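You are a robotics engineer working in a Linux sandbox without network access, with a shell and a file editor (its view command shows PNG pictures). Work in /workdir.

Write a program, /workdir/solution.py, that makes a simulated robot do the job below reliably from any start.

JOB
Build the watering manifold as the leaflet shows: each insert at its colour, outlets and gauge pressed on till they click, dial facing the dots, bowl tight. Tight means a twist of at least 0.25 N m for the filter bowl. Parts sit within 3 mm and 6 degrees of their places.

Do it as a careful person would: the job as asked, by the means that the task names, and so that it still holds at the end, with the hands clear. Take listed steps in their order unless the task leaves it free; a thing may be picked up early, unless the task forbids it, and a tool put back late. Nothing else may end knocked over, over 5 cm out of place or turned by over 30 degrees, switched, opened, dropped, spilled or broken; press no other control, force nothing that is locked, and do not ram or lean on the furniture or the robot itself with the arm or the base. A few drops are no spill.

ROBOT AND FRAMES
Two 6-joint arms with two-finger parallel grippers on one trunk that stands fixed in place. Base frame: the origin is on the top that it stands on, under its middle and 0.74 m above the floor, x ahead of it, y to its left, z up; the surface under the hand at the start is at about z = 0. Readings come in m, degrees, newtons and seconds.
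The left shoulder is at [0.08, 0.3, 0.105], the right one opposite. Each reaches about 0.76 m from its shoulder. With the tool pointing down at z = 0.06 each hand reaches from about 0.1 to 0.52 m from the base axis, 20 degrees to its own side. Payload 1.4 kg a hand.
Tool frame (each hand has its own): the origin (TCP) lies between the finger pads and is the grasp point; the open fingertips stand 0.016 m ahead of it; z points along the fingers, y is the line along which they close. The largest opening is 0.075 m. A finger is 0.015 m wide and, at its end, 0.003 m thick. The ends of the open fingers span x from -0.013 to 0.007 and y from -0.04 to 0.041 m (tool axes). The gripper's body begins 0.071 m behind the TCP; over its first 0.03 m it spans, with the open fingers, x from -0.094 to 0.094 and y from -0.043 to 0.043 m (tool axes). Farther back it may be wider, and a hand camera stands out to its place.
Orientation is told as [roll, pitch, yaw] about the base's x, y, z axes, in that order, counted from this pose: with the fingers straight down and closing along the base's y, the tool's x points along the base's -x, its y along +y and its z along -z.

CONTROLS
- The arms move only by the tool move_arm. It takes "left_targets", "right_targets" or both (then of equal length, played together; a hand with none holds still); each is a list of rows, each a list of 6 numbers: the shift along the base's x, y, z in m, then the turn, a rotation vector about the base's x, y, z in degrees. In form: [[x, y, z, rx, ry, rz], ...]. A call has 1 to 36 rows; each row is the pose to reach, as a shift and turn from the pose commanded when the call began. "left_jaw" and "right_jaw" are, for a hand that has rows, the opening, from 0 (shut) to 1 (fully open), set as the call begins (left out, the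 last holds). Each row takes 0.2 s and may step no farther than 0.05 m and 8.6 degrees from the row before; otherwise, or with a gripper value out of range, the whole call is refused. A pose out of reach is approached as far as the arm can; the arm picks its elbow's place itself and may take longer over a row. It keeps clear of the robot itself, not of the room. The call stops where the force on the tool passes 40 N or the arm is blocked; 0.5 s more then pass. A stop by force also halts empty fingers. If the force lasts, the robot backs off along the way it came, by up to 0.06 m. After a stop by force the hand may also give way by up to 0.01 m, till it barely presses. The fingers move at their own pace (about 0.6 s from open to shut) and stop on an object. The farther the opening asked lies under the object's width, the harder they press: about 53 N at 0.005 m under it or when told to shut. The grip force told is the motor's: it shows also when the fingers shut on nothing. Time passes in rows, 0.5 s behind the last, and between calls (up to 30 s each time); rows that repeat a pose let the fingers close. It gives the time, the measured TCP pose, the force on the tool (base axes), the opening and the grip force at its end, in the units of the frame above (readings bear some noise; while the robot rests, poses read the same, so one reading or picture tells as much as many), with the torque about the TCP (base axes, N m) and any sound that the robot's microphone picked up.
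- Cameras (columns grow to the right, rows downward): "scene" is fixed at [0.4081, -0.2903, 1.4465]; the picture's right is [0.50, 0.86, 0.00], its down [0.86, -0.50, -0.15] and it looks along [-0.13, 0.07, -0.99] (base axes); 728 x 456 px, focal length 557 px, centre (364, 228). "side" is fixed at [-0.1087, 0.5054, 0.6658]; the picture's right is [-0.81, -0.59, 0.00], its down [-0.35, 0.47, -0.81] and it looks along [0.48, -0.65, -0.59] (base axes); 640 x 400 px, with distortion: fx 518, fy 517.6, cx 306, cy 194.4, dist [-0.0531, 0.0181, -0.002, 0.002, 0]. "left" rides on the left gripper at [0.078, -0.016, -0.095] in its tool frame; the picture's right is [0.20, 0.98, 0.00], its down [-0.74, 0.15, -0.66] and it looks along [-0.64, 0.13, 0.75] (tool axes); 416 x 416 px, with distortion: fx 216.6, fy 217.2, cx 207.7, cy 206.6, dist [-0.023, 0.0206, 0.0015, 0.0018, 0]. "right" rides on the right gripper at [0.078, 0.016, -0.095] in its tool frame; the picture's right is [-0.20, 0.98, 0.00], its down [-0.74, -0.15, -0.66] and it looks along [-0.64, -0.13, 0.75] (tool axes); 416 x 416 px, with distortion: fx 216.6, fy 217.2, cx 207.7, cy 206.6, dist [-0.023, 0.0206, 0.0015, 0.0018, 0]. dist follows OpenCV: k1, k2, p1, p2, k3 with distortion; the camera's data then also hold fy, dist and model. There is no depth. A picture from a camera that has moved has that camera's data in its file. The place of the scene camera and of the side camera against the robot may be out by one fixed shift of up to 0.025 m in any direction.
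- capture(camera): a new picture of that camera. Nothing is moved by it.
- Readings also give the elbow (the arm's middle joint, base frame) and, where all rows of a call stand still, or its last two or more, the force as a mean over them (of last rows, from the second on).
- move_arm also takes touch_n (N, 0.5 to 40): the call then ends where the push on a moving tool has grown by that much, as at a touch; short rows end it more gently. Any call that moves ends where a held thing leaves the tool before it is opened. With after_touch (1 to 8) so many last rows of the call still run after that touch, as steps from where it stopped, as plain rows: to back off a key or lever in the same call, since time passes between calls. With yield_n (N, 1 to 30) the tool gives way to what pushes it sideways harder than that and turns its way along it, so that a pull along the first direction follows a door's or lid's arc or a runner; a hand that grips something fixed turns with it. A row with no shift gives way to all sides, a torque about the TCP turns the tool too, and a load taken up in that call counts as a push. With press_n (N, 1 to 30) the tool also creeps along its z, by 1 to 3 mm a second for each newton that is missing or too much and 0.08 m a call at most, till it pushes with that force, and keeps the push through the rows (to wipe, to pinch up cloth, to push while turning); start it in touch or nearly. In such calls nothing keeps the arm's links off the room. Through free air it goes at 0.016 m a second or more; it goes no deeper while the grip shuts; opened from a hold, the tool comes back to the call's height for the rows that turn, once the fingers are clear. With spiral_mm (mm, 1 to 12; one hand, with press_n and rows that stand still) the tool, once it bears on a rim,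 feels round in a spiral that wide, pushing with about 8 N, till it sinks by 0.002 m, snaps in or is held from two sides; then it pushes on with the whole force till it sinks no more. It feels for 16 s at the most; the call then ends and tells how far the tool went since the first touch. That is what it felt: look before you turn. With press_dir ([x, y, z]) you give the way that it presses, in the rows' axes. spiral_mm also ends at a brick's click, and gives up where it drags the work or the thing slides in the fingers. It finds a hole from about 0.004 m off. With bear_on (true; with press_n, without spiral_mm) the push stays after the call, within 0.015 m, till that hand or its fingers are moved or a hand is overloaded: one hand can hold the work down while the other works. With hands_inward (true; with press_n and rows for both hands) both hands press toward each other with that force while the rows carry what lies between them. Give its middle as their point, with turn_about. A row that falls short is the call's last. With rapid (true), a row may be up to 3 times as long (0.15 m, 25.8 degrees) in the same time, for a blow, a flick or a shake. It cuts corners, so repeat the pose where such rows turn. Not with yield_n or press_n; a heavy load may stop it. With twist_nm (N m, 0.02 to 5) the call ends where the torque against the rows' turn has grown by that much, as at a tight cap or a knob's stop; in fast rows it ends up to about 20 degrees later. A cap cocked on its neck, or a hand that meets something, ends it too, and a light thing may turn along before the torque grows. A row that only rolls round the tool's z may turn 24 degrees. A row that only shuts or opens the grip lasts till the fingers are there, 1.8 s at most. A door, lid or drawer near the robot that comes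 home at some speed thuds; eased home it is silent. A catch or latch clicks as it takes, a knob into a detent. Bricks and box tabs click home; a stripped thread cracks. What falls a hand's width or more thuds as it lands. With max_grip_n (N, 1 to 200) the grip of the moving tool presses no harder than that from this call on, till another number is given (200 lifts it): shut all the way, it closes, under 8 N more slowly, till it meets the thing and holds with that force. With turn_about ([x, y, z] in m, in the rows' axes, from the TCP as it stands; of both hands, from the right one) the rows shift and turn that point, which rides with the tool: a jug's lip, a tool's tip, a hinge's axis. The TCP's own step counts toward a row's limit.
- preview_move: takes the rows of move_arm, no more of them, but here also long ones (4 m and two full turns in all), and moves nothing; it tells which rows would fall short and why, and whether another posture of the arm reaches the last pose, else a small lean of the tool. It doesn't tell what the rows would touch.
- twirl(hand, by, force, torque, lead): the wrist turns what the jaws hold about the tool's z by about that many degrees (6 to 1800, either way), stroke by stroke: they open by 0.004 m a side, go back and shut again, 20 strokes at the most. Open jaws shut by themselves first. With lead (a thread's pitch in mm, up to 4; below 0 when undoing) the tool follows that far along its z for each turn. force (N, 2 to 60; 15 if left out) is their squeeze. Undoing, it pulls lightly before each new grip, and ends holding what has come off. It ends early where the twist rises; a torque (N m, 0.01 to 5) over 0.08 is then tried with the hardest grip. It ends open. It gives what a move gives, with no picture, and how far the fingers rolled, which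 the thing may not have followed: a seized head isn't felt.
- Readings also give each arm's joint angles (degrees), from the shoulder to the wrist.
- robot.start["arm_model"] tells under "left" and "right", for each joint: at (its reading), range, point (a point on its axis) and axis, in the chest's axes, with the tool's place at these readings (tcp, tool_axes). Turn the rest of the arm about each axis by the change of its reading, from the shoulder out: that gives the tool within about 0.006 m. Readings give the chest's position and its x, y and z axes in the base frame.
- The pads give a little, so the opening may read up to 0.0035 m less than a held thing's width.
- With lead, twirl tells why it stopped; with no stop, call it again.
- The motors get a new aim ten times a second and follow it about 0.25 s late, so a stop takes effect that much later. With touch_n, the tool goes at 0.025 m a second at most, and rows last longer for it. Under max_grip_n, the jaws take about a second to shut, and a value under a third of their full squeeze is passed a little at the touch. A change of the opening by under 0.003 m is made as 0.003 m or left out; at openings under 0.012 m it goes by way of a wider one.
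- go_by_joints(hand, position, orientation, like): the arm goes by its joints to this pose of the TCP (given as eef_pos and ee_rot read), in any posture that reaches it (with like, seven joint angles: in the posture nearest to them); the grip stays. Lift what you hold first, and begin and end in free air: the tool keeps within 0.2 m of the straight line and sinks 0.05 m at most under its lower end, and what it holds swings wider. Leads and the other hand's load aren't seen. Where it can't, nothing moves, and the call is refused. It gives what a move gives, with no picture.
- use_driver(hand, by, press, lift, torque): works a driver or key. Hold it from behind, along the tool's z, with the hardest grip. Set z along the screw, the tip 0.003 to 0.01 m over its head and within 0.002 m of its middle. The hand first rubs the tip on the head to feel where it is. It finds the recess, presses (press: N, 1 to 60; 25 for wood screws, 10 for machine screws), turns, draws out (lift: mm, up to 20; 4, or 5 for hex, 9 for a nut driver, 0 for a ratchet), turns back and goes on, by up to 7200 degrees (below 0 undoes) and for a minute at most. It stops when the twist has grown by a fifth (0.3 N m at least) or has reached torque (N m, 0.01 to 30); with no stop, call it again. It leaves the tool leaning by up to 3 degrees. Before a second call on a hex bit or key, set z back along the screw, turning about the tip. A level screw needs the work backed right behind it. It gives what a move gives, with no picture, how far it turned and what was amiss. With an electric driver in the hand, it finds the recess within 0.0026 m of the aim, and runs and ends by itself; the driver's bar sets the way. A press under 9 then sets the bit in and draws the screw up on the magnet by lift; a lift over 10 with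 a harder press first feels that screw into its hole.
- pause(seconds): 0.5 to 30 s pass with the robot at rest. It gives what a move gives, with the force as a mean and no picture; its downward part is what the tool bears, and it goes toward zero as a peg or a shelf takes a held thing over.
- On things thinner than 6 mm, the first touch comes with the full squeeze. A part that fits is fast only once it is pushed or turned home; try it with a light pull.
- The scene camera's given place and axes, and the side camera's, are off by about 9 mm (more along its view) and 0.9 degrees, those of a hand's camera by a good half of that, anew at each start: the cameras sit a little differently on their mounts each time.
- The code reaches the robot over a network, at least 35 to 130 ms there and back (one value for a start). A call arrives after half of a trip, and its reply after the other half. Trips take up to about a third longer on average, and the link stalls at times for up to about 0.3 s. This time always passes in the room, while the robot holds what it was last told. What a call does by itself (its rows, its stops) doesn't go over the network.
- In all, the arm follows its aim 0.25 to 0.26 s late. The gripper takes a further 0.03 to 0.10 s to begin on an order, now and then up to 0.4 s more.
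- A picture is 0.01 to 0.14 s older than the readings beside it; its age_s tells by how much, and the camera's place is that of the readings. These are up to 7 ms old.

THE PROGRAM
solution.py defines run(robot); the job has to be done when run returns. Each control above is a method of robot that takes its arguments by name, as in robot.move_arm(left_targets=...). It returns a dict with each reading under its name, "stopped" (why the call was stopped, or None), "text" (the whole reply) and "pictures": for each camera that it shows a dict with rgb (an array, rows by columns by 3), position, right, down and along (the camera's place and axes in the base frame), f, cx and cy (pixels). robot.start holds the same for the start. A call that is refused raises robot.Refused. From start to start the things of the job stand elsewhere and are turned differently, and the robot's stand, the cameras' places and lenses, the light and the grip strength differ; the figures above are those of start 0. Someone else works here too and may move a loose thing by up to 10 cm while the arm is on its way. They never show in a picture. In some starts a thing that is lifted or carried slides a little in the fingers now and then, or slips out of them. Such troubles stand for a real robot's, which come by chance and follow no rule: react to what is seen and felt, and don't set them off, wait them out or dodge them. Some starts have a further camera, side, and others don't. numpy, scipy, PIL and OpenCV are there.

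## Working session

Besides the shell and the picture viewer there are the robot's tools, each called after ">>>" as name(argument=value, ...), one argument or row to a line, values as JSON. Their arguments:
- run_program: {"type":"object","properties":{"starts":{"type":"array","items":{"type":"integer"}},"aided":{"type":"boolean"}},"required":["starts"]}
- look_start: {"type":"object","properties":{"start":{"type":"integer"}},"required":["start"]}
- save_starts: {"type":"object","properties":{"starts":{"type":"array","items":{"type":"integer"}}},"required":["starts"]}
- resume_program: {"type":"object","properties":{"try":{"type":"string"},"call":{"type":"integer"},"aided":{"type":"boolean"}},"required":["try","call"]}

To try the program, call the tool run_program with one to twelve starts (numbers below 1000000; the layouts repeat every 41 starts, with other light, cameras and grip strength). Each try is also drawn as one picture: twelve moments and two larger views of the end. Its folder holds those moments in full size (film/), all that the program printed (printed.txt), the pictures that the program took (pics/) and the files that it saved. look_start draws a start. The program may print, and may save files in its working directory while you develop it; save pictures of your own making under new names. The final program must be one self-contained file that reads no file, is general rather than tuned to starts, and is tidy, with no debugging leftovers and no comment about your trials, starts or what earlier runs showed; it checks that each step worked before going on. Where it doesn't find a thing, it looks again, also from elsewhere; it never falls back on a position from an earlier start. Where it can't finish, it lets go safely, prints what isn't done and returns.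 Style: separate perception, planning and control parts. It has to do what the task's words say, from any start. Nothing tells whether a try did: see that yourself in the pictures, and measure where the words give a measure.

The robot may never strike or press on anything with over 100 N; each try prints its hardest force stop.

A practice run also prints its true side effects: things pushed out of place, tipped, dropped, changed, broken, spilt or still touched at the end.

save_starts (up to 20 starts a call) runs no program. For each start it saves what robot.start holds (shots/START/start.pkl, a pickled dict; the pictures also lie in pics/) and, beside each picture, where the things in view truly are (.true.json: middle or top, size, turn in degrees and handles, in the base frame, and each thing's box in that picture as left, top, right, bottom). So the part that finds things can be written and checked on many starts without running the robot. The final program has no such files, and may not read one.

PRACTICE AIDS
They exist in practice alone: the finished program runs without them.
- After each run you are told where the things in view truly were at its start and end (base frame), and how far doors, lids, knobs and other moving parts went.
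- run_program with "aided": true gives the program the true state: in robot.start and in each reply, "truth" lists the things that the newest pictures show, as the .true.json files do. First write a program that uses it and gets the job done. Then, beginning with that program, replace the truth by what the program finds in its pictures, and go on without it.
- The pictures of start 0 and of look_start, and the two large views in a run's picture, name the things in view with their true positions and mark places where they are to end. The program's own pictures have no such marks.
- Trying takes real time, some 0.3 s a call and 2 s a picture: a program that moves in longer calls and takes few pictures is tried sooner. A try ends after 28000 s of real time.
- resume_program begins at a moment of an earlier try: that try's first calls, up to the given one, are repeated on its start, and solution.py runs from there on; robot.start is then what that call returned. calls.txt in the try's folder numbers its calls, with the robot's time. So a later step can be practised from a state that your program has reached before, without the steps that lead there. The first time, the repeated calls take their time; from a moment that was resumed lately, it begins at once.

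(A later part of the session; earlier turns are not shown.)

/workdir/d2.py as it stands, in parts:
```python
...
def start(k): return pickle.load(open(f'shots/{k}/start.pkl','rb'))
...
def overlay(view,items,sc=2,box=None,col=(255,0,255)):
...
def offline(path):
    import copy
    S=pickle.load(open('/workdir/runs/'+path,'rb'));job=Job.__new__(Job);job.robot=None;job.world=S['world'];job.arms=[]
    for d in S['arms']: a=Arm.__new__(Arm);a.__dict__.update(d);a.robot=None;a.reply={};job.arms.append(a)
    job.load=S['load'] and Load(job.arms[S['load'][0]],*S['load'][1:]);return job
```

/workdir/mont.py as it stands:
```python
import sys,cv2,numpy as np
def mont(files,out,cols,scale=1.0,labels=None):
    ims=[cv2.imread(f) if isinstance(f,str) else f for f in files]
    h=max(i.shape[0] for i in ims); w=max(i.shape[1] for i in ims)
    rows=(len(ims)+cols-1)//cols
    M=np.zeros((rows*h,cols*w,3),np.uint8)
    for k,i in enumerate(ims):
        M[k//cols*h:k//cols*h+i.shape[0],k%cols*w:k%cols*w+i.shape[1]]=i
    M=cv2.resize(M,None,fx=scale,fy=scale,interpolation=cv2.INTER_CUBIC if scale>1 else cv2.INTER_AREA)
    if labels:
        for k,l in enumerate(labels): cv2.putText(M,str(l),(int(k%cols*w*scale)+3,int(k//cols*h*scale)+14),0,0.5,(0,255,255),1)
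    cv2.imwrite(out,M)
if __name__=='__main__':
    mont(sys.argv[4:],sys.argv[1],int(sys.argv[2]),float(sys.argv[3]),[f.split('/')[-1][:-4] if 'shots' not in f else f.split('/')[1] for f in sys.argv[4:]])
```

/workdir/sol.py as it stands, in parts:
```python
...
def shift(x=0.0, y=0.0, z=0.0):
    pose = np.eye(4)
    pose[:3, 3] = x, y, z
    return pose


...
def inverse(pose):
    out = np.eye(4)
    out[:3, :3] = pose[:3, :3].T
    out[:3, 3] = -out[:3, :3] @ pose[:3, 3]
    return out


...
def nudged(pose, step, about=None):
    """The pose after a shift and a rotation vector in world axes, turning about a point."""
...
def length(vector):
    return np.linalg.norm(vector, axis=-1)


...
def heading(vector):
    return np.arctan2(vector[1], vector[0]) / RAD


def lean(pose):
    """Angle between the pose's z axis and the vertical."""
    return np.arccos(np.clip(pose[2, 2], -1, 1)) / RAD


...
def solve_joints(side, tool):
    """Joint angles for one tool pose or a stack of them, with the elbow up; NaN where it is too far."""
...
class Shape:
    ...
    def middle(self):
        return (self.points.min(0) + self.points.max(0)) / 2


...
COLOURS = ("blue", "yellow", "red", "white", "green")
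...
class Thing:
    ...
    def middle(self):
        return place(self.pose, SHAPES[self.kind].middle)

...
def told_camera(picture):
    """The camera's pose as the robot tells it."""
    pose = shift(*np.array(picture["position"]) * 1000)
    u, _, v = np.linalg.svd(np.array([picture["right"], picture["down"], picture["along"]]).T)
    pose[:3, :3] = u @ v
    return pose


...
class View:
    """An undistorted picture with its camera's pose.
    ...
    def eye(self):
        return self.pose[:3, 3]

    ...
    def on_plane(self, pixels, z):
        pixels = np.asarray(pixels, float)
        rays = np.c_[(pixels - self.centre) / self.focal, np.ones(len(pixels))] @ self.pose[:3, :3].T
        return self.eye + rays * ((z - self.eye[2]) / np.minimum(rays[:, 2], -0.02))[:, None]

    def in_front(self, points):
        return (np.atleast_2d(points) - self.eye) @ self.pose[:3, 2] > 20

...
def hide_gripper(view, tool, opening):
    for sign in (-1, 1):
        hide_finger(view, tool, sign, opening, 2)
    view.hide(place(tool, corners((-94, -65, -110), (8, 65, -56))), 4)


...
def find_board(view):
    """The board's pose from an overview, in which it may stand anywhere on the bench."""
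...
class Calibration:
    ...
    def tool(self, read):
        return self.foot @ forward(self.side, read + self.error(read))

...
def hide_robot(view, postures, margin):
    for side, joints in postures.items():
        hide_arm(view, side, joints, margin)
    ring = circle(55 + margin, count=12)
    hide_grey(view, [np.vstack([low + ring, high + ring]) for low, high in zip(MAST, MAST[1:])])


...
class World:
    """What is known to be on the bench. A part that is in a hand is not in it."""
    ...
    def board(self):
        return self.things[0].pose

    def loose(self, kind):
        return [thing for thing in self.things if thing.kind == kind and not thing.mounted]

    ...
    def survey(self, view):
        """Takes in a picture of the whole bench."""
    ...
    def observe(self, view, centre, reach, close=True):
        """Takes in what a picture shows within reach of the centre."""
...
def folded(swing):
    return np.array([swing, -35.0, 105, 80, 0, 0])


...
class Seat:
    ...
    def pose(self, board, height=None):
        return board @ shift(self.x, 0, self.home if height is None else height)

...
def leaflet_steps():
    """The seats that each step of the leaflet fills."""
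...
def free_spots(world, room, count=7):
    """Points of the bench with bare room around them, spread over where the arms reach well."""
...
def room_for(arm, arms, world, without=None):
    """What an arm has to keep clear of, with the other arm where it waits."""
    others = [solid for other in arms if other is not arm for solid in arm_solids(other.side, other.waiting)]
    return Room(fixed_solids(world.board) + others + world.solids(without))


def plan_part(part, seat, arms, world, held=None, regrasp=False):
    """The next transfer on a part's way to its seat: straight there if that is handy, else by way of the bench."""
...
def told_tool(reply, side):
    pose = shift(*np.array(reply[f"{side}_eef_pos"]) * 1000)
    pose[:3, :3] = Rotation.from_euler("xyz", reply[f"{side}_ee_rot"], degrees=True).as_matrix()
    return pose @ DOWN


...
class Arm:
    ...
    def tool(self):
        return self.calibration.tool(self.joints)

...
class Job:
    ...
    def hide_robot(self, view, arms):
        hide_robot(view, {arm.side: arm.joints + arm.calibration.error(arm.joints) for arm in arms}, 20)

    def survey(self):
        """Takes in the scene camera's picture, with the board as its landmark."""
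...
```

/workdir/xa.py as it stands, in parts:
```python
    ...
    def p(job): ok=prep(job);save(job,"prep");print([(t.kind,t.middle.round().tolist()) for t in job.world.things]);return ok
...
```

```bash
cd /workdir && grep -a "=====\|fetch\|deliver" runs/040_start414/out.txt | cut -c1-220
```

```text
35/62s ===== blue insert
42/78s fetch [ 572.3 -299.1   14. ] 0.0161 3.07 ((r -24 0)) [10.8  0.  34.4] 30
56/98s deliver 2.79 ((r -24 0))
85/128s ===== yellow insert
93/145s fetch [ 558.4 -232.7   13.9] 0.0485 3.08 ((r -24 0)) [10.8  0.  34.4] 30
107/162s deliver 2.78 ((r -23 0))
138/192s ===== red insert
144/207s fetch [ 508.9 -412.8   14. ] 0.0248 2.66 ((r -12 0)) [ 6.  0. 36.] 30
158/225s deliver 2.39 ((r -12 0))
183/250s ===== white insert
189/263s fetch [ 408.5 -271.8   14. ] 0.0353 3.11 ((r -12 0)) [ 6.  0. 36.] 30
203/281s deliver 2.49 ((r -12 0))
228/305s ===== green insert
236/320s fetch [ 543.1 -361.8    8.3] 90 4.04 ((r 46 0)) [-16.3   0.   29.2] 30
252/349s deliver 3.4 ((r 44 0))
281/383s fetch [ 340.8 -371.6   56.9] 0.322 2.62 ((r 0 0)) [ 1.   0.  36.5] 30
303/407s ===== outlet at the blue dot
306/418s fetch [ 437.1 -556.1   14.6] 89.9 3.93 ((r 40 0)) [-20.3   0.   33. ] 43
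319/437s deliver 3.52 ((r 40 0))
349/475s ===== outlet at the yellow dot
352/498s fetch [ 504.8 -485.9   14.7] 89.9 5.77 ((r 40 0)) [-20.3   0.   33. ] 43
363/516s deliver 5.56 ((r 39 0))
395/554s ===== outlet at the red dot
398/575s fetch [ 234.6 -482.5   14.7] 90.1 6.7 ((r -58 0)) [24.7  0.  27.3] 43
409/591s deliver 5.22 ((r -55 0))
446/633s ===== outlet at the white dot
450/645s fetch [ 290.7 -549.1   14.7] 90.1 6.98 ((r 46 0)) [-19.7   0.   28.1] 43
463/662s deliver 6.39 ((r 46 0))
494/699s ===== outlet at the green dot
497/707s fetch [ 365.1 -438.7   17.5] 83.4 9.06 ((r 90 90) (r 40 0)) [-27.    0.   12.5] 43
510/728s deliver 7.7 ((r 91 90) (r 40 0))
519/744s fetch [ 330.  -540.    14.8] 90 3.59 ((r 40 0)) [-20.3   0.   33. ] 43
533/760s deliver 3.33 ((r 40 0))
566/800s ===== seal ring
597/855s fetch [443.1 123.   10.6] 0.08 5.96 ((l 0 0)) [ 0.  23.7 19. ] 21.5
610/871s deliver 5.63 ((l 0 0))
629/890s ===== filter screen
633/901s fetch [177.6   2.3  35. ] 0.0453 2.23 ((r -12 0)) [10.6  0.  64.8] 37
644/916s deliver 2.24 ((r -12 0))
670/941s ===== filter bowl
674/954s fetch [548.8 141.   25. ] 90.2 13.1 ((l -122 90) (r 54 0) (r -12 0)) [ 43.1   0.  -17.6] 62
686/972s deliver 13.1 ((l -123 90) (r 54 0) (r -12 0))
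698/990s fetch [190.  100.   25.4] 90 6.36 ((r 54 0) (r -12 0)) [-43.1   0.   40.6] 62
712/1013s deliver 6.33 ((r 52 0) (r -12 0))
723/1031s fetch [ 210.  -520.    38.5] 0 2.65 ((r -12 0)) [ 5.4  0.  48.9] 62
736/1047s deliver 2.61 ((r -11 0))
860/1228s ===== gauge
864/1242s fetch [467.8  -2.8   9.6] 90 17 ((r 70 90) (r -58 0) (r -24 0)) [-43.3   0.   25.4] 57
878/1262s deliver 16.5 ((r 71 90) (r -58 0) (r -24 0))
890/1291s fetch [ 210.  -520.     9.8] 90 12.3 ((r -58 0) (r -24 0)) [39.2  0.  36.3] 57
902/1311s deliver 12.3 ((r -65 0) (r -24 0))
928/1342s fetch [ 339.  -116.2   78.3] 0 3.33 ((r -24 0)) [17.3 -0.  51.1] 33
```

```bash
cd /workdir && cat > t34.py <<'E'
from d2 import *
import sol,os,sys
sol.trace=lambda*a:None;sol.shot=lambda*a:None
R='runs/039_start414/pics/'
def pic(n):
    f=glob.glob(R+'%03d_*.json'%n)[0];p=json.load(open(f));p['rgb']=cv2.imread(f[:-4]+'png')[...,::-1].copy();return p,f.split('_')[-1][:-5]
job=offline('040_start414/state_prep.pkl');w=job.world
print([(t.kind,t.middle.round().tolist()) for t in w.things])
arm=job.arms[0]
S=start(4)
p0=json.load(open(R+'000_right.json'))
print(sorted(int(f[:3]) for f in os.listdir(R) if f.endswith('json')))
print(arm.calibration.__dict__.keys())
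E
./py t34.py; sed -n 1,60p src/c_perception.py | head -5; grep -n "class Calibration" -A95 src/c_perception.py
```

```text
[('board', [331.0, -196.0, 30.0]), ('leaflet', [688.0, -146.0, 130.0]), ('case', [461.0, 323.0, 57.0]), ('hose', [464.0, -720.0, 31.0]), ('strip', [438.0, -335.0, 9.0]), ('holder', [442.0, -125.0, 11.0]), ('bowl', [551.0, 139.0, 25.0]), ('gauge', [466.0, -5.0, 10.0]), ('outlet', [437.0, -554.0, 15.0]), ('ring', [445.0, 123.0, 11.0]), ('outlet', [504.0, -485.0, 15.0]), ('outlet', [236.0, -481.0, 15.0]), ('outlet', [365.0, -439.0, 15.0]), ('outlet', [291.0, -547.0, 15.0]), ('red', [509.0, -411.0, 14.0]), ('yellow', [558.0, -230.0, 14.0]), ('screen', [177.0, 5.0, 35.0]), ('blue', [572.0, -297.0, 14.0]), ('green', [531.0, -308.0, 14.0]), ('white', [409.0, -272.0, 14.0])]
[0, 0, 0, 0, 1, 6, 10, 14, 17, 21, 25, 29, 32, 36, 40, 44, 49, 54, 61, 68, 73, 76, 83, 96, 101, 105, 109, 116, 128, 133, 136, 144, 160, 164, 168, 171, 177, 185, 189, 192, 195, 207, 211, 216, 220, 226, 232, 237, 240, 245, 257, 261, 264, 269, 274, 284, 287, 290, 293, 305, 309, 313, 318, 327, 332, 335, 343, 360, 364, 368, 372, 379, 384, 387, 394, 412, 415, 421, 428, 431, 442, 449, 452, 454, 461, 484, 488, 492, 499, 503, 513, 522, 526, 528, 532, 550, 553, 557, 562, 568, 572, 578, 583, 589, 593]
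dict_keys(['side', 'base_mount', 'doubt', 'sightings', 'values', 'foot', 'mount'])


# ======================================================================================
# Perception
# ======================================================================================
504:class Calibration:
505-    """How an arm truly stands for given readings, learnt from sightings of the board.
506-
507-    The unknowns are the joints' offsets, their sag under the arm's weight, the pose of the
508-    arm's foot, and the camera's pose on its mount.
509-    """
510-    GUESS = np.r_[np.zeros(6), 0.2, 1.0, 0.4, 0, 0, 0, 0, -0.6, 0, np.zeros(6)]
511-    DOUBT = np.r_[3, 3, 3, 4, 4, 4, 0.2, 0.4, 0.3, 10, 10, 1.5, 0.25, 0.35, 0.001, 3.5, 3.5, 6, 0.35, 0.35, 0.35]
512-
513-    def __init__(self, side, mount):
514-        self.side, self.base_mount = side, mount
515-        self.doubt, self.sightings = self.DOUBT.copy(), []
516-        self.take(self.GUESS)
517-
518-    def take(self, values):
519-        self.values = values
520-        self.foot = nudged(np.eye(4), values[9:15], ARM_BASE[self.side])
521-        self.mount = nudged(self.base_mount, values[15:])
522-
523-    def set_mount(self, mount):
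524-        self.base_mount = self.mount = mount
525-        self.doubt[15:] = 0.8, 0.8, 0.8, 0.3, 0.3, 0.3
526-
527-    def error(self, joints):
528-        upper, hand, bend = joints[..., 1] * RAD, joints[..., 1:4].sum(-1) * RAD, joints[..., 4] * RAD
529-        load = np.stack([np.sin(upper), np.sin(hand) * np.cos(bend), np.sin(bend) * np.cos(hand)], -1)
530-        return self.values[:6] + load * self.values[6:9] @ np.eye(6)[[1, 3, 4]]
531-
532-    def tool(self, read):
533-        return self.foot @ forward(self.side, read + self.error(read))
534-
535-    def readings_for(self, tool):
536-        """The joint readings at which the tool has this pose."""
537-        joints = solve_joints(self.side, inverse(self.foot) @ tool)
538-        return joints - self.error(joints - self.error(joints))
539-
540-    def add(self, read, view, fit, pivot):
541-        noise = np.linalg.inv(fit.information + spread(30, 10)) + np.linalg.inv(spread(0.45, 0.25))
542-        weight = np.linalg.cholesky(np.linalg.inv(noise)).T
543-        self.sightings.append((read, inverse(view.pose) @ fit.pose, pivot, weight))
544-
545-    def solve(self, board, leading):
546-        """Fits the unknowns. The leading arm's swing defines the world, so it places the board too."""
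547-        doubt = np.r_[self.doubt, (60, 60, 10) if leading else (1e-3,) * 3]
548-        if leading:
549-            doubt[[0, 9, 10]] = 1e-3
550-
551-        def moved(scaled):
552-            step = scaled * doubt
553-            self.take(self.GUESS + step[:-3])
554-            return board @ flat(*step[-3:])
555-
556-        def misfit(scaled):
557-            now = moved(scaled)
558-            errors = [weight @ gap(now, self.tool(read) @ self.mount @ seen, pivot)
559-                      for read, seen, pivot, weight in self.sightings]
560-            return np.concatenate([scaled] + [error / (1 + error @ error / 30) ** 0.25 for error in errors])
561-
562-        return moved(least_squares(misfit, np.r_[self.values - self.GUESS, 0, 0, 0] / doubt, xtol=1e-4, ftol=1e-4).x)
563-
564-
565-def hide_arm(view, side, joints, margin):
566-    """Hides the grey pixels on an arm's foot, links and hand; margin is in mm."""
567-    links = link_poses(side, joints)
568-    foot = ARM_BASE[side] * (1, 1, 0)
569-    bends = [foot, links[1][:3, 3], links[2][:3, 3], place(links[2], (-60, 0, 60)), links[3][:3, 3], links[4][:3, 3],
570-             place(links[3], (-70, 0, 74))]
571-    ball = np.vstack([place(turn(axis, 90), circle(48 + margin, count=8)) for axis in range(3)])
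572-    blocks = [np.vstack([a + ball, b + ball]) for a, b in zip(bends, bends[1:])]
573-    for pose, low, high in ((shift(*foot), (-38, -102, 0), (38, 102, 20)), (links[-1], (-95, -60, -166), (8, 60, -45)),
574-                            (links[-1], (-20, -45, -45), (8, 45, 16)), (links[-1], (0, -36, -135), (103, 36, -80))):
575-        blocks.append(place(pose, corners(np.subtract(low, margin), np.add(high, margin))))
576-    hide_grey(view, blocks)
577-
578-
579-def hide_grey(view, blocks):
580-    covered = np.zeros(view.open.shape, np.uint8)
581-    for points in blocks:
582-        if view.in_front(points).all():
583-            fill_hull(covered, view.project(points), 1)
584-    grey = np.max([view.evidence(material) for material in ("dark", "white", "steel", "glass")], axis=0) > -0.5
585-    view.open[(covered > 0) & (cv2.dilate(grey.astype(np.uint8), np.ones((3, 3), np.uint8)) > 0)] = 0
586-    view.fresh *= view.open
587-
588-
589-def hide_robot(view, postures, margin):
590-    for side, joints in postures.items():
591-        hide_arm(view, side, joints, margin)
592-    ring = circle(55 + margin, count=12)
593-    hide_grey(view, [np.vstack([low + ring, high + ring]) for low, high in zip(MAST, MAST[1:])])
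594-
595-
596-def within_work_area(board, points):
597-    """How far each point lies inside the work area."""
598-    local = place(inverse(board), points)[:, :2]
599-    return np.c_[local - WORK_AREA[0], WORK_AREA[1] - local, points[:, 0] - BENCH_EDGE].min(1)
```

```bash
cd /workdir && cat > t34.py <<'E'
from d2 import *
import sol,os,sys
sol.trace=lambda*a:None;sol.shot=lambda*a:None
R='runs/039_start414/pics/'
def pic(n,cam=None):
    f=glob.glob(R+'%03d_%s.json'%(n,cam or '*'))[0];p=json.load(open(f));p['rgb']=cv2.imread(f[:-4]+'png')[...,::-1].copy();return p
job=offline('040_start414/state_prep.pkl');w0=job.world
arm=job.arms[0]
L=pickle.load(open('runs/040_start414/calls.pkl','rb'))
# told mount from 040: any right capture w/ readings
import glob as G
f=sorted(G.glob('runs/040_start414/p00[4-9]_*.pkl'))[0];p,pose,things,tr,n=pickle.load(open(f,'rb'))
rep=[r for name,kw,r in L[:n] if 'right_eef_pos' in r][-1]
M=inverse(told_tool(rep,'right'))@told_camera(p)
def hand(n):
    p=pic(n);q=solve_joints('right',told_camera(p)@inverse(M));v=View(p,arm.calibration.tool(q)@arm.calibration.mount);hide_gripper(v,arm.calibration.tool(q),43);v.q=q;return v
w=World(w0.board)
for n,sw in((40,35),(44,-55)):
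    p=pic(n);v=View(p,told_camera(p));seen=find_board(v).pose;v.pose=w.board@inverse(seen)@v.pose
    hide_robot(v,{'right':folded(sw),'left':folded(20)},20);w.survey(v)
    print([(t.kind,t.middle.round().tolist()) for t in w.things])
print(free_spots(w,room_for(arm,job.arms,w)))
job2=offline('040_start414/state_outlet_white_dot.pkl')
w.things=[t for t in w.things if t.kind not in COLOURS and (t.kind!='outlet' or length(t.middle-(504,-485,15))<20)]+[t for t in job2.world.things if t.mounted]
seat=leaflet_steps()[1][4];ims=[]
for n in (484,488,492,499,503,513,522,526,528,532,550,553,557,562,568,572,578,583,589,593):
    v=hand(n);print(n,v.q.round(),v.eye.round())
    if n>=550:
        p=w.loose('outlet')[0];w.observe(v,p.middle,170)
        print([(t.kind,t.middle.round().tolist(),round(lean(t.pose))) for t in w.things if not t.mounted and t.middle[1]<-250])
        p=w.loose('outlet')[0];tr=plan_part(p,seat,job.arms,w);print('   ',heading(p.pose[:,2]),tr and (tr.cost,tr.chain))
    ims.append(cv2.resize(overlay(v,[(t.shape,t.pose) for t in w.things if v.in_front(t.points).all()],1),(320,320)))
cv2.imwrite('v/a.png',np.vstack([np.hstack(ims[i:i+5]) for i in range(0,20,5)]))
E
./py t34.py
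```

```text
[('board', [331.0, -196.0, 30.0]), ('leaflet', [689.0, -146.0, 130.0]), ('case', [462.0, 324.0, 57.0]), ('hose', [464.0, -720.0, 31.0]), ('strip', [438.0, -335.0, 9.0]), ('holder', [442.0, -125.0, 11.0]), ('bowl', [551.0, 139.0, 25.0]), ('gauge', [466.0, -5.0, 10.0]), ('outlet', [437.0, -554.0, 15.0]), ('ring', [445.0, 121.0, 11.0]), ('outlet', [504.0, -485.0, 15.0]), ('red', [509.0, -411.0, 14.0]), ('yellow', [558.0, -230.0, 14.0]), ('screen', [177.0, 5.0, 35.0]), ('blue', [572.0, -297.0, 14.0]), ('green', [531.0, -308.0, 14.0]), ('white', [409.0, -272.0, 14.0])]
[('board', [331.0, -196.0, 30.0]), ('leaflet', [688.0, -146.0, 130.0]), ('case', [461.0, 323.0, 57.0]), ('hose', [464.0, -721.0, 31.0]), ('strip', [438.0, -334.0, 9.0]), ('holder', [442.0, -125.0, 11.0]), ('bowl', [551.0, 139.0, 25.0]), ('gauge', [466.0, -5.0, 10.0]), ('outlet', [437.0, -554.0, 15.0]), ('ring', [445.0, 121.0, 11.0]), ('outlet', [504.0, -485.0, 15.0]), ('outlet', [235.0, -481.0, 15.0]), ('outlet', [365.0, -439.0, 15.0]), ('outlet', [291.0, -547.0, 15.0]), ('red', [509.0, -411.0, 14.0]), ('yellow', [558.0, -230.0, 14.0]), ('screen', [177.0, 5.0, 35.0]), ('blue', [571.0, -297.0, 14.0]), ('white', [409.0, -272.0, 14.0]), ('green', [531.0, -308.0, 14.0])]
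[array([210., 120.,   0.]), array([ 170., -120.,    0.]), array([330., 120.,   0.]), array([ 210., -640.,    0.]), array([ 210., -400.,    0.]), array([ 150., -540.,    0.]), array([110.,  80.,   0.])]
484 [-21. -10. 130.  46. -55. -73.] [ 259. -381.   80.]
488 [-12.  20.  93.  68.   6. -76.] [ 339. -483.  177.]
492 [-42.  28.  94.  73. -18.  91.] [ 431. -445.  160.]
499 [-44.  28.  96.  71. -22.  89.] [ 424. -452.  158.]
503 [-29.  35.  82.  73.  18. -57.] [ 282. -552.  165.]
513 [-59.  19. 107.  53. -47. -88.] [ 203. -592.   45.]
522 [-59.  20. 106.  53. -48. -87.] [ 207. -594.   44.]
526 [-31.  21.  98.  84. -32.  53.] [ 358. -327.  242.]
528 [-31.  21.  98.  84. -32.  53.] [ 358. -327.  242.]
532 [-31.  21.  99.  83. -32.  53.] [ 356. -327.  237.]
550 [-30.  21. 100.  81. -31.  54.] [ 357. -324.  229.]
[('hose', [464.0, -721.0, 31.0], 0), ('outlet', [504.0, -485.0, 15.0], 90), ('strip', [438.0, -335.0, 9.0], 0)]
    -163.0 (np.float64(3.5515657255814572), [('r', 40, 0)])
553 [ -4. -13. 115.  54.   8.  15.] [ 226. -273.  186.]
[('hose', [464.0, -721.0, 31.0], 0), ('outlet', [504.0, -485.0, 15.0], 90), ('strip', [436.0, -337.0, 9.0], 0)]
    -163.0 (np.float64(3.553183182894363), [('r', 40, 0)])
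557 [-32.  45.  54.  80.  -3.  97.] [ 541. -452.  178.]
[('hose', [464.0, -721.0, 31.0], 0), ('strip', [436.0, -337.0, 9.0], 0), ('outlet', [505.0, -486.0, 15.0], 90)]
    -161.2959765960552 (np.float64(3.552954412727843), [('r', 40, 0)])
562 [-24.  49.  46.  71.   1.  -0.] [ 414. -441.  150.]
[('hose', [464.0, -721.0, 31.0], 0), ('strip', [436.0, -337.0, 9.0], 0), ('outlet', [504.0, -488.0, 15.0], 90)]
    -161.0778651839994 (np.float64(3.5516150326548637), [('r', 40, 0)])
568 [-32.  46.  53.  80.  -3.  97.] [ 542. -455.  179.]
[('hose', [464.0, -721.0, 31.0], 0), ('strip', [436.0, -337.0, 9.0], 0), ('outlet', [506.0, -486.0, 15.0], 90)]
    -160.93207099931126 (np.float64(3.553938933302617), [('r', 40, 0)])
572 [-24.  48.  47.  71.   5.  15.] [ 430. -419.  149.]
[('hose', [464.0, -721.0, 31.0], 0), ('strip', [436.0, -337.0, 9.0], 0), ('outlet', [504.0, -487.0, 15.0], 90)]
    -161.18098127950935 (np.float64(3.5518537735132174), [('r', 40, 0)])
578 [-33.  46.  51.  82.  -3.  96.] [ 542. -458.  183.]
[('hose', [464.0, -721.0, 31.0], 0), ('strip', [436.0, -337.0, 9.0], 0), ('outlet', [506.0, -486.0, 15.0], 90)]
    -160.87195839208547 (np.float64(3.5540426115725277), [('r', 40, 0)])
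583 [-24.  48.  47.  71.   5.  15.] [ 431. -418.  150.]
[('hose', [464.0, -721.0, 31.0], 0), ('strip', [436.0, -337.0, 9.0], 0), ('outlet', [504.0, -488.0, 15.0], 90)]
    -161.32050237317296 (np.float64(3.551453825098556), [('r', 40, 0)])
589 [-32.  45.  53.  81.  -3.  97.] [ 541. -454.  182.]
[('hose', [464.0, -721.0, 31.0], 0), ('strip', [436.0, -337.0, 9.0], 0), ('outlet', [505.0, -486.0, 15.0], 90)]
    -161.04251245102952 (np.float64(3.5533088752228816), [('r', 40, 0)])
593 [-23.  47.  49.  70.   5.  15.] [ 429. -415.  149.]
[('hose', [464.0, -721.0, 31.0], 0), ('strip', [436.0, -337.0, 9.0], 0), ('outlet', [504.0, -487.0, 15.0], 90)]
    -161.53287461902718 (np.float64(3.551073461113456), [('r', 40, 0)])
```

```bash
cd /workdir && cat > t35.py <<'E'
exec(open('t34.py').read().split("print(free_spots")[0].replace("    print([","    ([") )
ns=sorted(int(f[:3]) for f in os.listdir(R) if f.endswith('right.json'))
ims=[]
for n in ns:
    if n<280 or n>553: continue
    v=hand(n);im=cv2.resize(gam(v.rgb[...,::-1]),(200,200));cv2.putText(im,str(n),(3,14),0,.5,(0,0,255),2);ims.append(im)
while len(ims)%8: ims.append(ims[0]*0)
cv2.imwrite('v/a.png',np.vstack([np.hstack(ims[i:i+8]) for i in range(0,len(ims),8)]))
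E
./py t35.py
```

```text
(no output)
```

View /workdir/v/a.png

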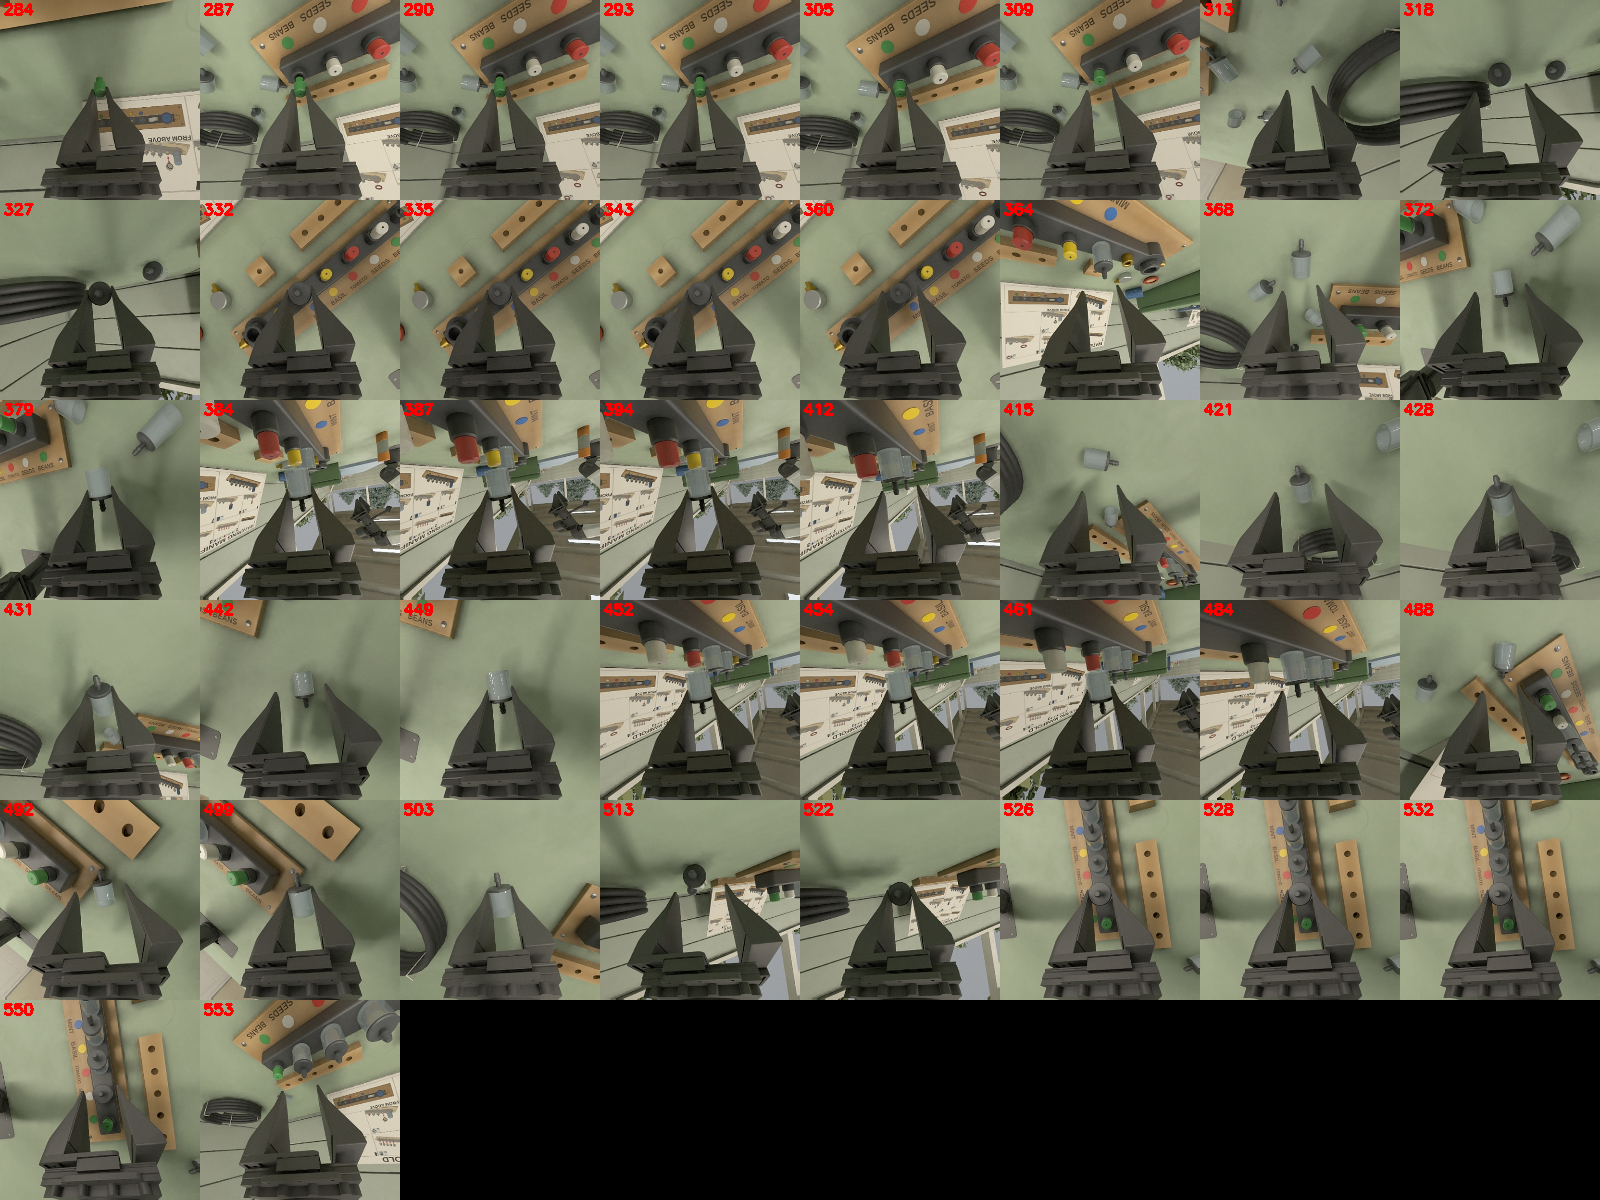

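```bash
cd /workdir && cat > t35.py <<'E'
exec(open('t34.py').read().split("print(free_spots")[0].replace("    print([","    ([") )
ns=sorted(int(f[:3]) for f in os.listdir(R) if f.endswith('right.json'))
ims=[]
import copy
seat=leaflet_steps()[1][1]
for n in ns:
    if n<45 or n>320: continue
    v=hand(n)
    c=v.on_plane([v.centre+(0.03*216,-0.36*216)],14)[0]
    near=min([t for t in w.things if t.kind in PARTS],key=lambda t:length(t.middle-c))
    d=length(v.eye-near.middle);tag=''
    if length(near.middle-c)<25 and d>160:
        tag='*';w.observe(v,near.middle,170)
        print(n,near.kind,d.round(),[(t.kind,t.middle.round().tolist(),round(lean(t.pose))) for t in w.things if t.middle[1]<-200 and t.kind not in COLOURS])
    im=cv2.resize(overlay(v,[(t.shape,t.pose) for t in w.things if v.in_front(t.points).all()] if tag else [],1),(200,200));cv2.putText(im,str(n)+tag,(3,14),0,.5,(0,0,255),2);ims.append(im)
while len(ims)%8: ims.append(ims[0]*0)
cv2.imwrite('v/a.png',np.vstack([np.hstack(ims[i:i+8]) for i in range(0,len(ims),8)]))
E
./py t35.py
```

```text
49 blue 209.0 [('hose', [464.0, -721.0, 31.0], 0), ('strip', [438.0, -334.0, 9.0], 0), ('outlet', [437.0, -554.0, 15.0], 90), ('outlet', [504.0, -485.0, 15.0], 90), ('outlet', [235.0, -481.0, 15.0], 90), ('outlet', [365.0, -439.0, 15.0], 90), ('outlet', [291.0, -547.0, 15.0], 90)]
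54 blue 166.0 [('hose', [464.0, -721.0, 31.0], 0), ('strip', [438.0, -334.0, 9.0], 0), ('outlet', [437.0, -554.0, 15.0], 90), ('outlet', [235.0, -481.0, 15.0], 90), ('outlet', [365.0, -439.0, 15.0], 90), ('outlet', [291.0, -547.0, 15.0], 90), ('outlet', [504.0, -486.0, 15.0], 90)]
105 yellow 172.0 [('hose', [464.0, -721.0, 31.0], 0), ('outlet', [437.0, -554.0, 15.0], 90), ('outlet', [235.0, -481.0, 15.0], 90), ('outlet', [365.0, -439.0, 15.0], 90), ('outlet', [291.0, -547.0, 15.0], 90), ('outlet', [504.0, -486.0, 15.0], 90), ('strip', [440.0, -336.0, 9.0], 0)]
109 yellow 169.0 [('hose', [464.0, -721.0, 31.0], 0), ('outlet', [437.0, -554.0, 15.0], 90), ('outlet', [235.0, -481.0, 15.0], 90), ('outlet', [365.0, -439.0, 15.0], 90), ('outlet', [291.0, -547.0, 15.0], 90), ('outlet', [504.0, -486.0, 15.0], 90), ('strip', [439.0, -335.0, 9.0], 0)]
168 red 170.0 [('hose', [464.0, -721.0, 31.0], 0), ('outlet', [437.0, -554.0, 15.0], 90), ('outlet', [235.0, -481.0, 15.0], 90), ('outlet', [291.0, -547.0, 15.0], 90), ('outlet', [504.0, -486.0, 15.0], 90), ('strip', [439.0, -335.0, 9.0], 0), ('outlet', [366.0, -441.0, 15.0], 90)]
171 red 166.0 [('hose', [464.0, -721.0, 31.0], 0), ('outlet', [437.0, -554.0, 15.0], 90), ('outlet', [235.0, -481.0, 15.0], 90), ('outlet', [291.0, -547.0, 15.0], 90), ('strip', [439.0, -335.0, 9.0], 0), ('outlet', [366.0, -441.0, 15.0], 90), ('outlet', [505.0, -487.0, 15.0], 90)]
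216 white 174.0 [('hose', [464.0, -721.0, 31.0], 0), ('outlet', [437.0, -554.0, 15.0], 90), ('outlet', [235.0, -481.0, 15.0], 90), ('outlet', [291.0, -547.0, 15.0], 90), ('outlet', [505.0, -487.0, 15.0], 90), ('strip', [437.0, -337.0, 9.0], 0), ('outlet', [363.0, -439.0, 15.0], 90)]
220 white 172.0 [('hose', [464.0, -721.0, 31.0], 0), ('outlet', [437.0, -554.0, 15.0], 90), ('outlet', [235.0, -481.0, 15.0], 90), ('outlet', [291.0, -547.0, 15.0], 90), ('outlet', [505.0, -487.0, 15.0], 90), ('strip', [437.0, -337.0, 9.0], 0), ('outlet', [363.0, -439.0, 15.0], 90)]
264 green 173.0 [('hose', [464.0, -721.0, 31.0], 0), ('outlet', [437.0, -554.0, 15.0], 90), ('outlet', [235.0, -481.0, 15.0], 90), ('outlet', [291.0, -547.0, 15.0], 90), ('outlet', [505.0, -487.0, 15.0], 90), ('strip', [437.0, -337.0, 9.0], 0), ('outlet', [363.0, -439.0, 15.0], 90)]
269 green 168.0 [('hose', [464.0, -721.0, 31.0], 0), ('outlet', [437.0, -554.0, 15.0], 90), ('outlet', [235.0, -481.0, 15.0], 90), ('outlet', [291.0, -547.0, 15.0], 90), ('strip', [437.0, -337.0, 9.0], 0), ('outlet', [363.0, -439.0, 15.0], 90), ('outlet', [504.0, -485.0, 15.0], 90)]
313 outlet 175.0 [('hose', [464.0, -721.0, 31.0], 0), ('outlet', [291.0, -547.0, 15.0], 90), ('strip', [437.0, -337.0, 9.0], 0), ('outlet', [504.0, -485.0, 15.0], 90), ('outlet', [238.0, -483.0, 15.0], 90), ('outlet', [436.0, -556.0, 15.0], 90), ('outlet', [365.0, -442.0, 15.0], 90)]
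```

View /workdir/v/a.png

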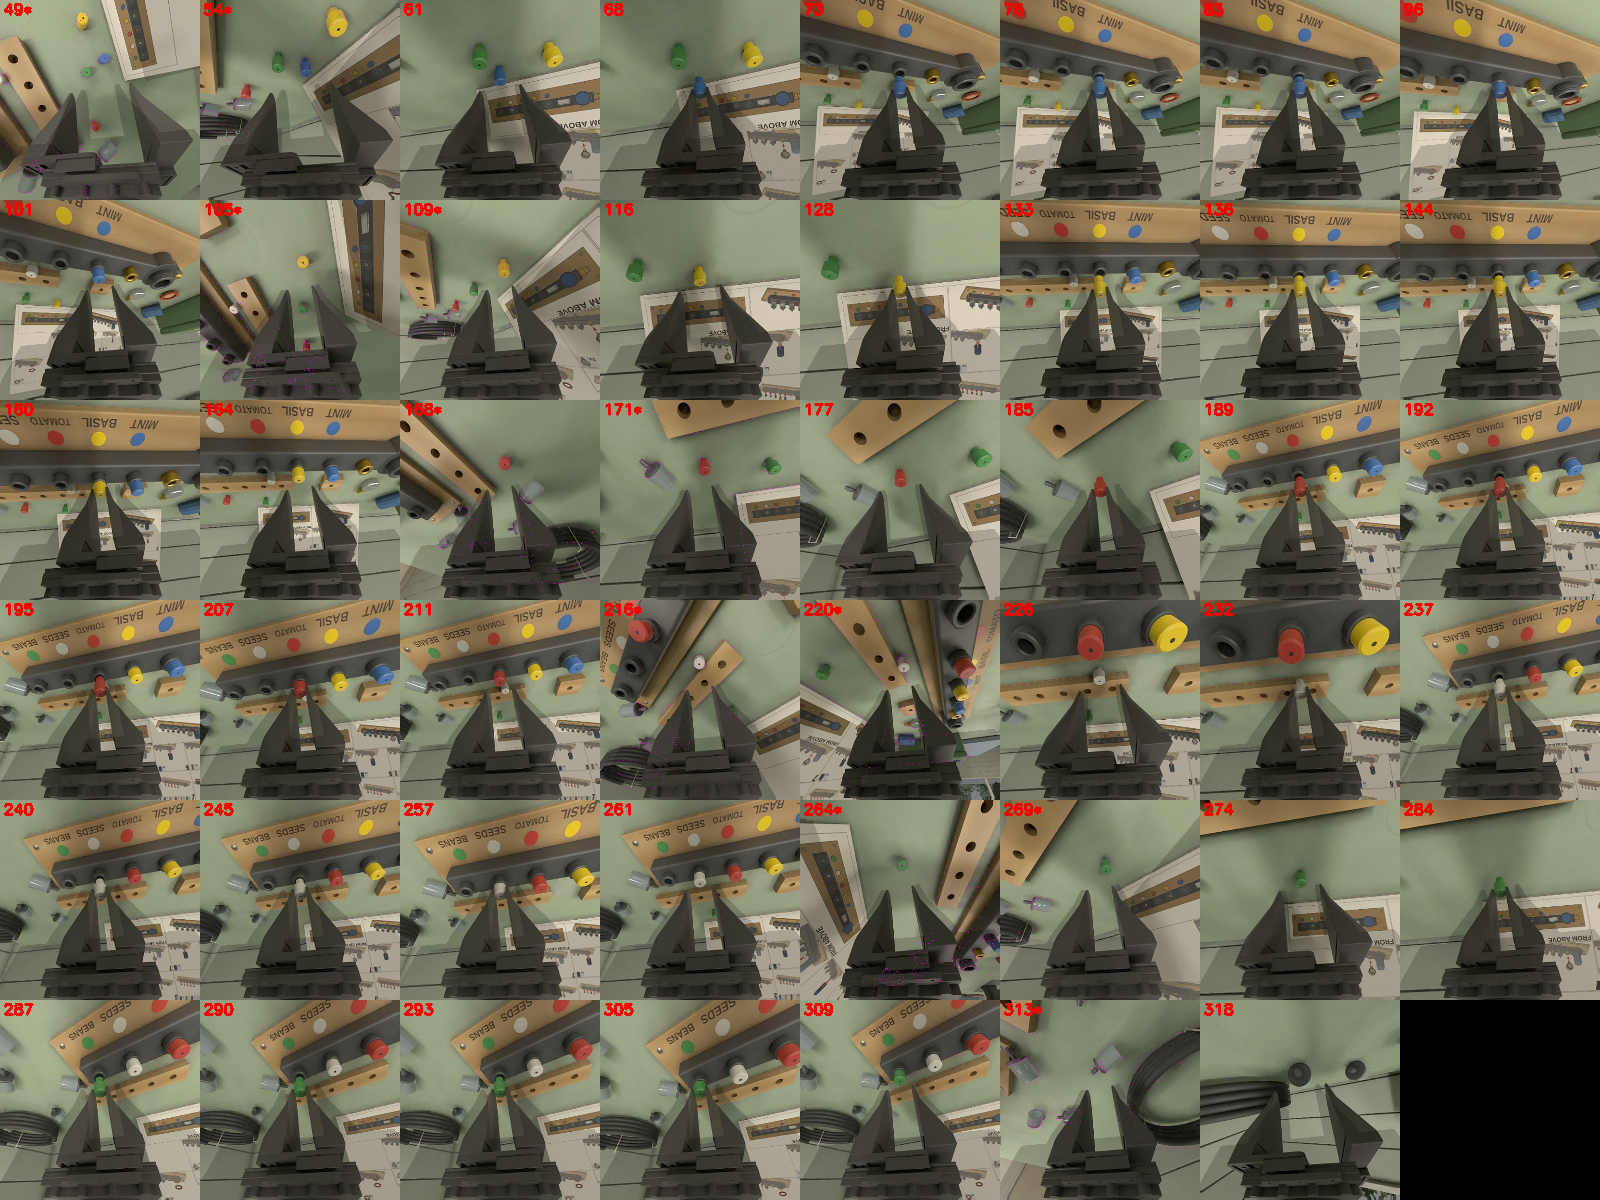

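```bash
cd /workdir && cat > t35.py <<'E'
exec(open('t34.py').read().split("print(free_spots")[0].replace("    print([","    ([") )
import copy
w1=w;rng=np.random.default_rng(0)
def hand(n,op,j):
    p=pic(n);q=solve_joints('right',told_camera(p)@inverse(M));T=nudged(arm.calibration.tool(q),j);v=View(p,T@arm.calibration.mount);hide_gripper(v,T,op);return v
for trial in range(4):
    w=copy.copy(w1);w.things=[copy.copy(t) for t in w1.things]
    for n,k in ((49,'blue'),(54,'blue'),(105,'yellow'),(109,'yellow'),(168,'red'),(171,'red'),(216,'white'),(220,'white'),(264,'green'),(269,'green')):
        v=hand(n,75 if n<60 else 30,rng.normal(size=6)*(.5,.5,.5,.15,.15,.15)*(trial>0));near=w.loose(k)[0];w.observe(v,near.middle,170)
        ex=[(t.kind,t.middle.round().tolist(),round(lean(t.pose)),round(t.share,2)) for t in w.things if min(length(t.middle-o.middle) for o in w0.things+[Thing(t.kind,shift(9e3))] if o.kind==t.kind)>12]
        if ex:print(trial,n,ex)
        if n in(54,109,171,220,269):
            t=min(w.loose(k),key=lambda t:length(t.middle-near.middle));t.mounted=True;t.pose=leaflet_steps()[0][list(COLOURS).index(k)].pose(w.board);w0.things.append(t)
E
./py t35.py; grep -n "^def find_things" -B2 -A62 src/c_perception.py; grep -n "^def is_there" -A22 src/c_perception.py
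```

```text
786-
787-
788:def find_things(view, wanted, known, area, close):
789-    """Finds up to so many things of each wanted kind, the plainest first, and marks them in the view.
790-
791-    A thing that a close picture bears out only weakly comes last, and counts only where one was expected.
792-    """
793-    found, weak, missing = [], [], dict(wanted)
794-    recalled = [sight_again(view, thing) for thing in known if close and thing.kind in wanted and not thing.mounted
795-                and thing.grain < SHARP and view.sees(thing.middle)[0]]
796-
797-    def accept(thing):
798-        found.append(thing)
799-        missing[thing.kind] -= 1
800-        explain(view, thing, 1.5)
801-
802-    for _ in range(2):
803-        groups = [sight_thing(view, kind, point, known)
804-                  for kind, count in missing.items() if count > 0 for point in blobs(view, kind, area, count + 2)]
805-        groups = sorted(filter(None, groups), key=lambda group: -group[0].score) + [[seen] for seen in recalled]
806-        for first, *others in ([seen.thing for seen in group] for group in groups):
807-            others += [seen.thing for seen in recalled if seen.thing.kind == first.kind and seen.thing is not first
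808-                       and length(view.project(seen.thing.middle) - view.project(first.middle)) < 15]
809-            thing = best_reading(view, [first, *others], known, close) if missing[first.kind] > 0 else None
810-            if thing is not None and close and thing.share < 0.6:
811-                weak.append(thing)
812-            elif thing is not None:
813-                accept(thing)
814-        if not found:
815-            break
816-    for thing in sorted(weak, key=lambda thing: -thing.share):
817-        expected = any(old.kind == thing.kind and length(old.middle - thing.middle) < 30 for old in known)
818-        if expected and missing[thing.kind] > 0 and is_there(view, thing):
819-            accept(thing)
820-    return found
821-
822-
823-SHARP = 1.6     # mm to a pixel
824-RESTING, PROPPED = spread((6, 6, 0.3), (0.2, 0.2, 8)), spread((6, 6, 0.5), 12)
825-
826-
827-def is_propped(thing):
828-    """Whether it neither stands nor lies flat."""
829-    heights = np.abs(thing.pose[2, 1:3] if thing.kind == "gauge" else thing.pose[2, 2:3])
830-    return bool(((heights > 0.09) & (heights < 0.995)).any())
831-
832-
833-def oddness(thing):
834-    """A cost for resting in a way that is rare: leaning, upside down, or on top of something."""
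835-    if thing.kind not in PARTS:
836-        return 0.0
837-    is_insert = thing.kind in COLOURS
838-    return 0.1 * is_propped(thing) + is_insert * (0.2 * (lean(thing.pose) > 135) + 0.1 * (thing.middle[2] > 24))
839-
840-
841-def ribs_uppermost(view, pose):
842-    """A bowl's pose, turned end for end if its ribs show at the end that was taken for its smooth mouth."""
843-    angles = (heading(place(inverse(pose), view.eye)) + np.linspace(-55, 55, 45)) * RAD
844-    ribbing = []
845-    for heights in (np.arange(9.0, 17), np.arange(61.0, 69)):
846-        points = np.dstack(np.broadcast_arrays(25 * np.cos(angles), 25 * np.sin(angles), heights[:, None]))
847-        pixels = view.project(place(pose, points))
848-        shown = sample(view.open, pixels, 0).min(0) > 0.99
849-        bends = np.abs(np.diff(np.log(sample(view.rgb, pixels).mean((0, 2)) + 10), 2))
850-        ribbing.append(np.r_[bends[shown[2:] & shown[:-2]], 0].mean())
773:def is_there(view, thing):
774-    quality, share = agreement(view, thing.shape, thing.pose)
775-    return share > 0.5 and quality > TELLTALES[thing.kind][2]
776-
777-
778-def best_reading(view, things, known, close):
779-    """The likeliest of several readings of one thing, or None. In a close picture it is the edges that choose."""
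780-    rivals = [Thing(thing.kind, thing.pose, thing.sunk, grain=length(thing.middle - view.eye) / view.focal[0])
781-              for thing in things if is_there(view, thing) and stands_out(view, thing.shape, thing.pose)]
782-    rivals = [thing for thing in rivals if not close or thing.grain < SHARP and refine(view, thing, known)]
783-    for thing in rivals:
784-        thing.rivals = rivals
785-    return max(rivals, key=lambda thing: thing.share + 0.05 * (thing is rivals[0]) - oddness(thing), default=None)
786-
787-
788-def find_things(view, wanted, known, area, close):
789-    """Finds up to so many things of each wanted kind, the plainest first, and marks them in the view.
790-
791-    A thing that a close picture bears out only weakly comes last, and counts only where one was expected.
792-    """
793-    found, weak, missing = [], [], dict(wanted)
794-    recalled = [sight_again(view, thing) for thing in known if close and thing.kind in wanted and not thing.mounted
795-                and thing.grain < SHARP and view.sees(thing.middle)[0]]
```

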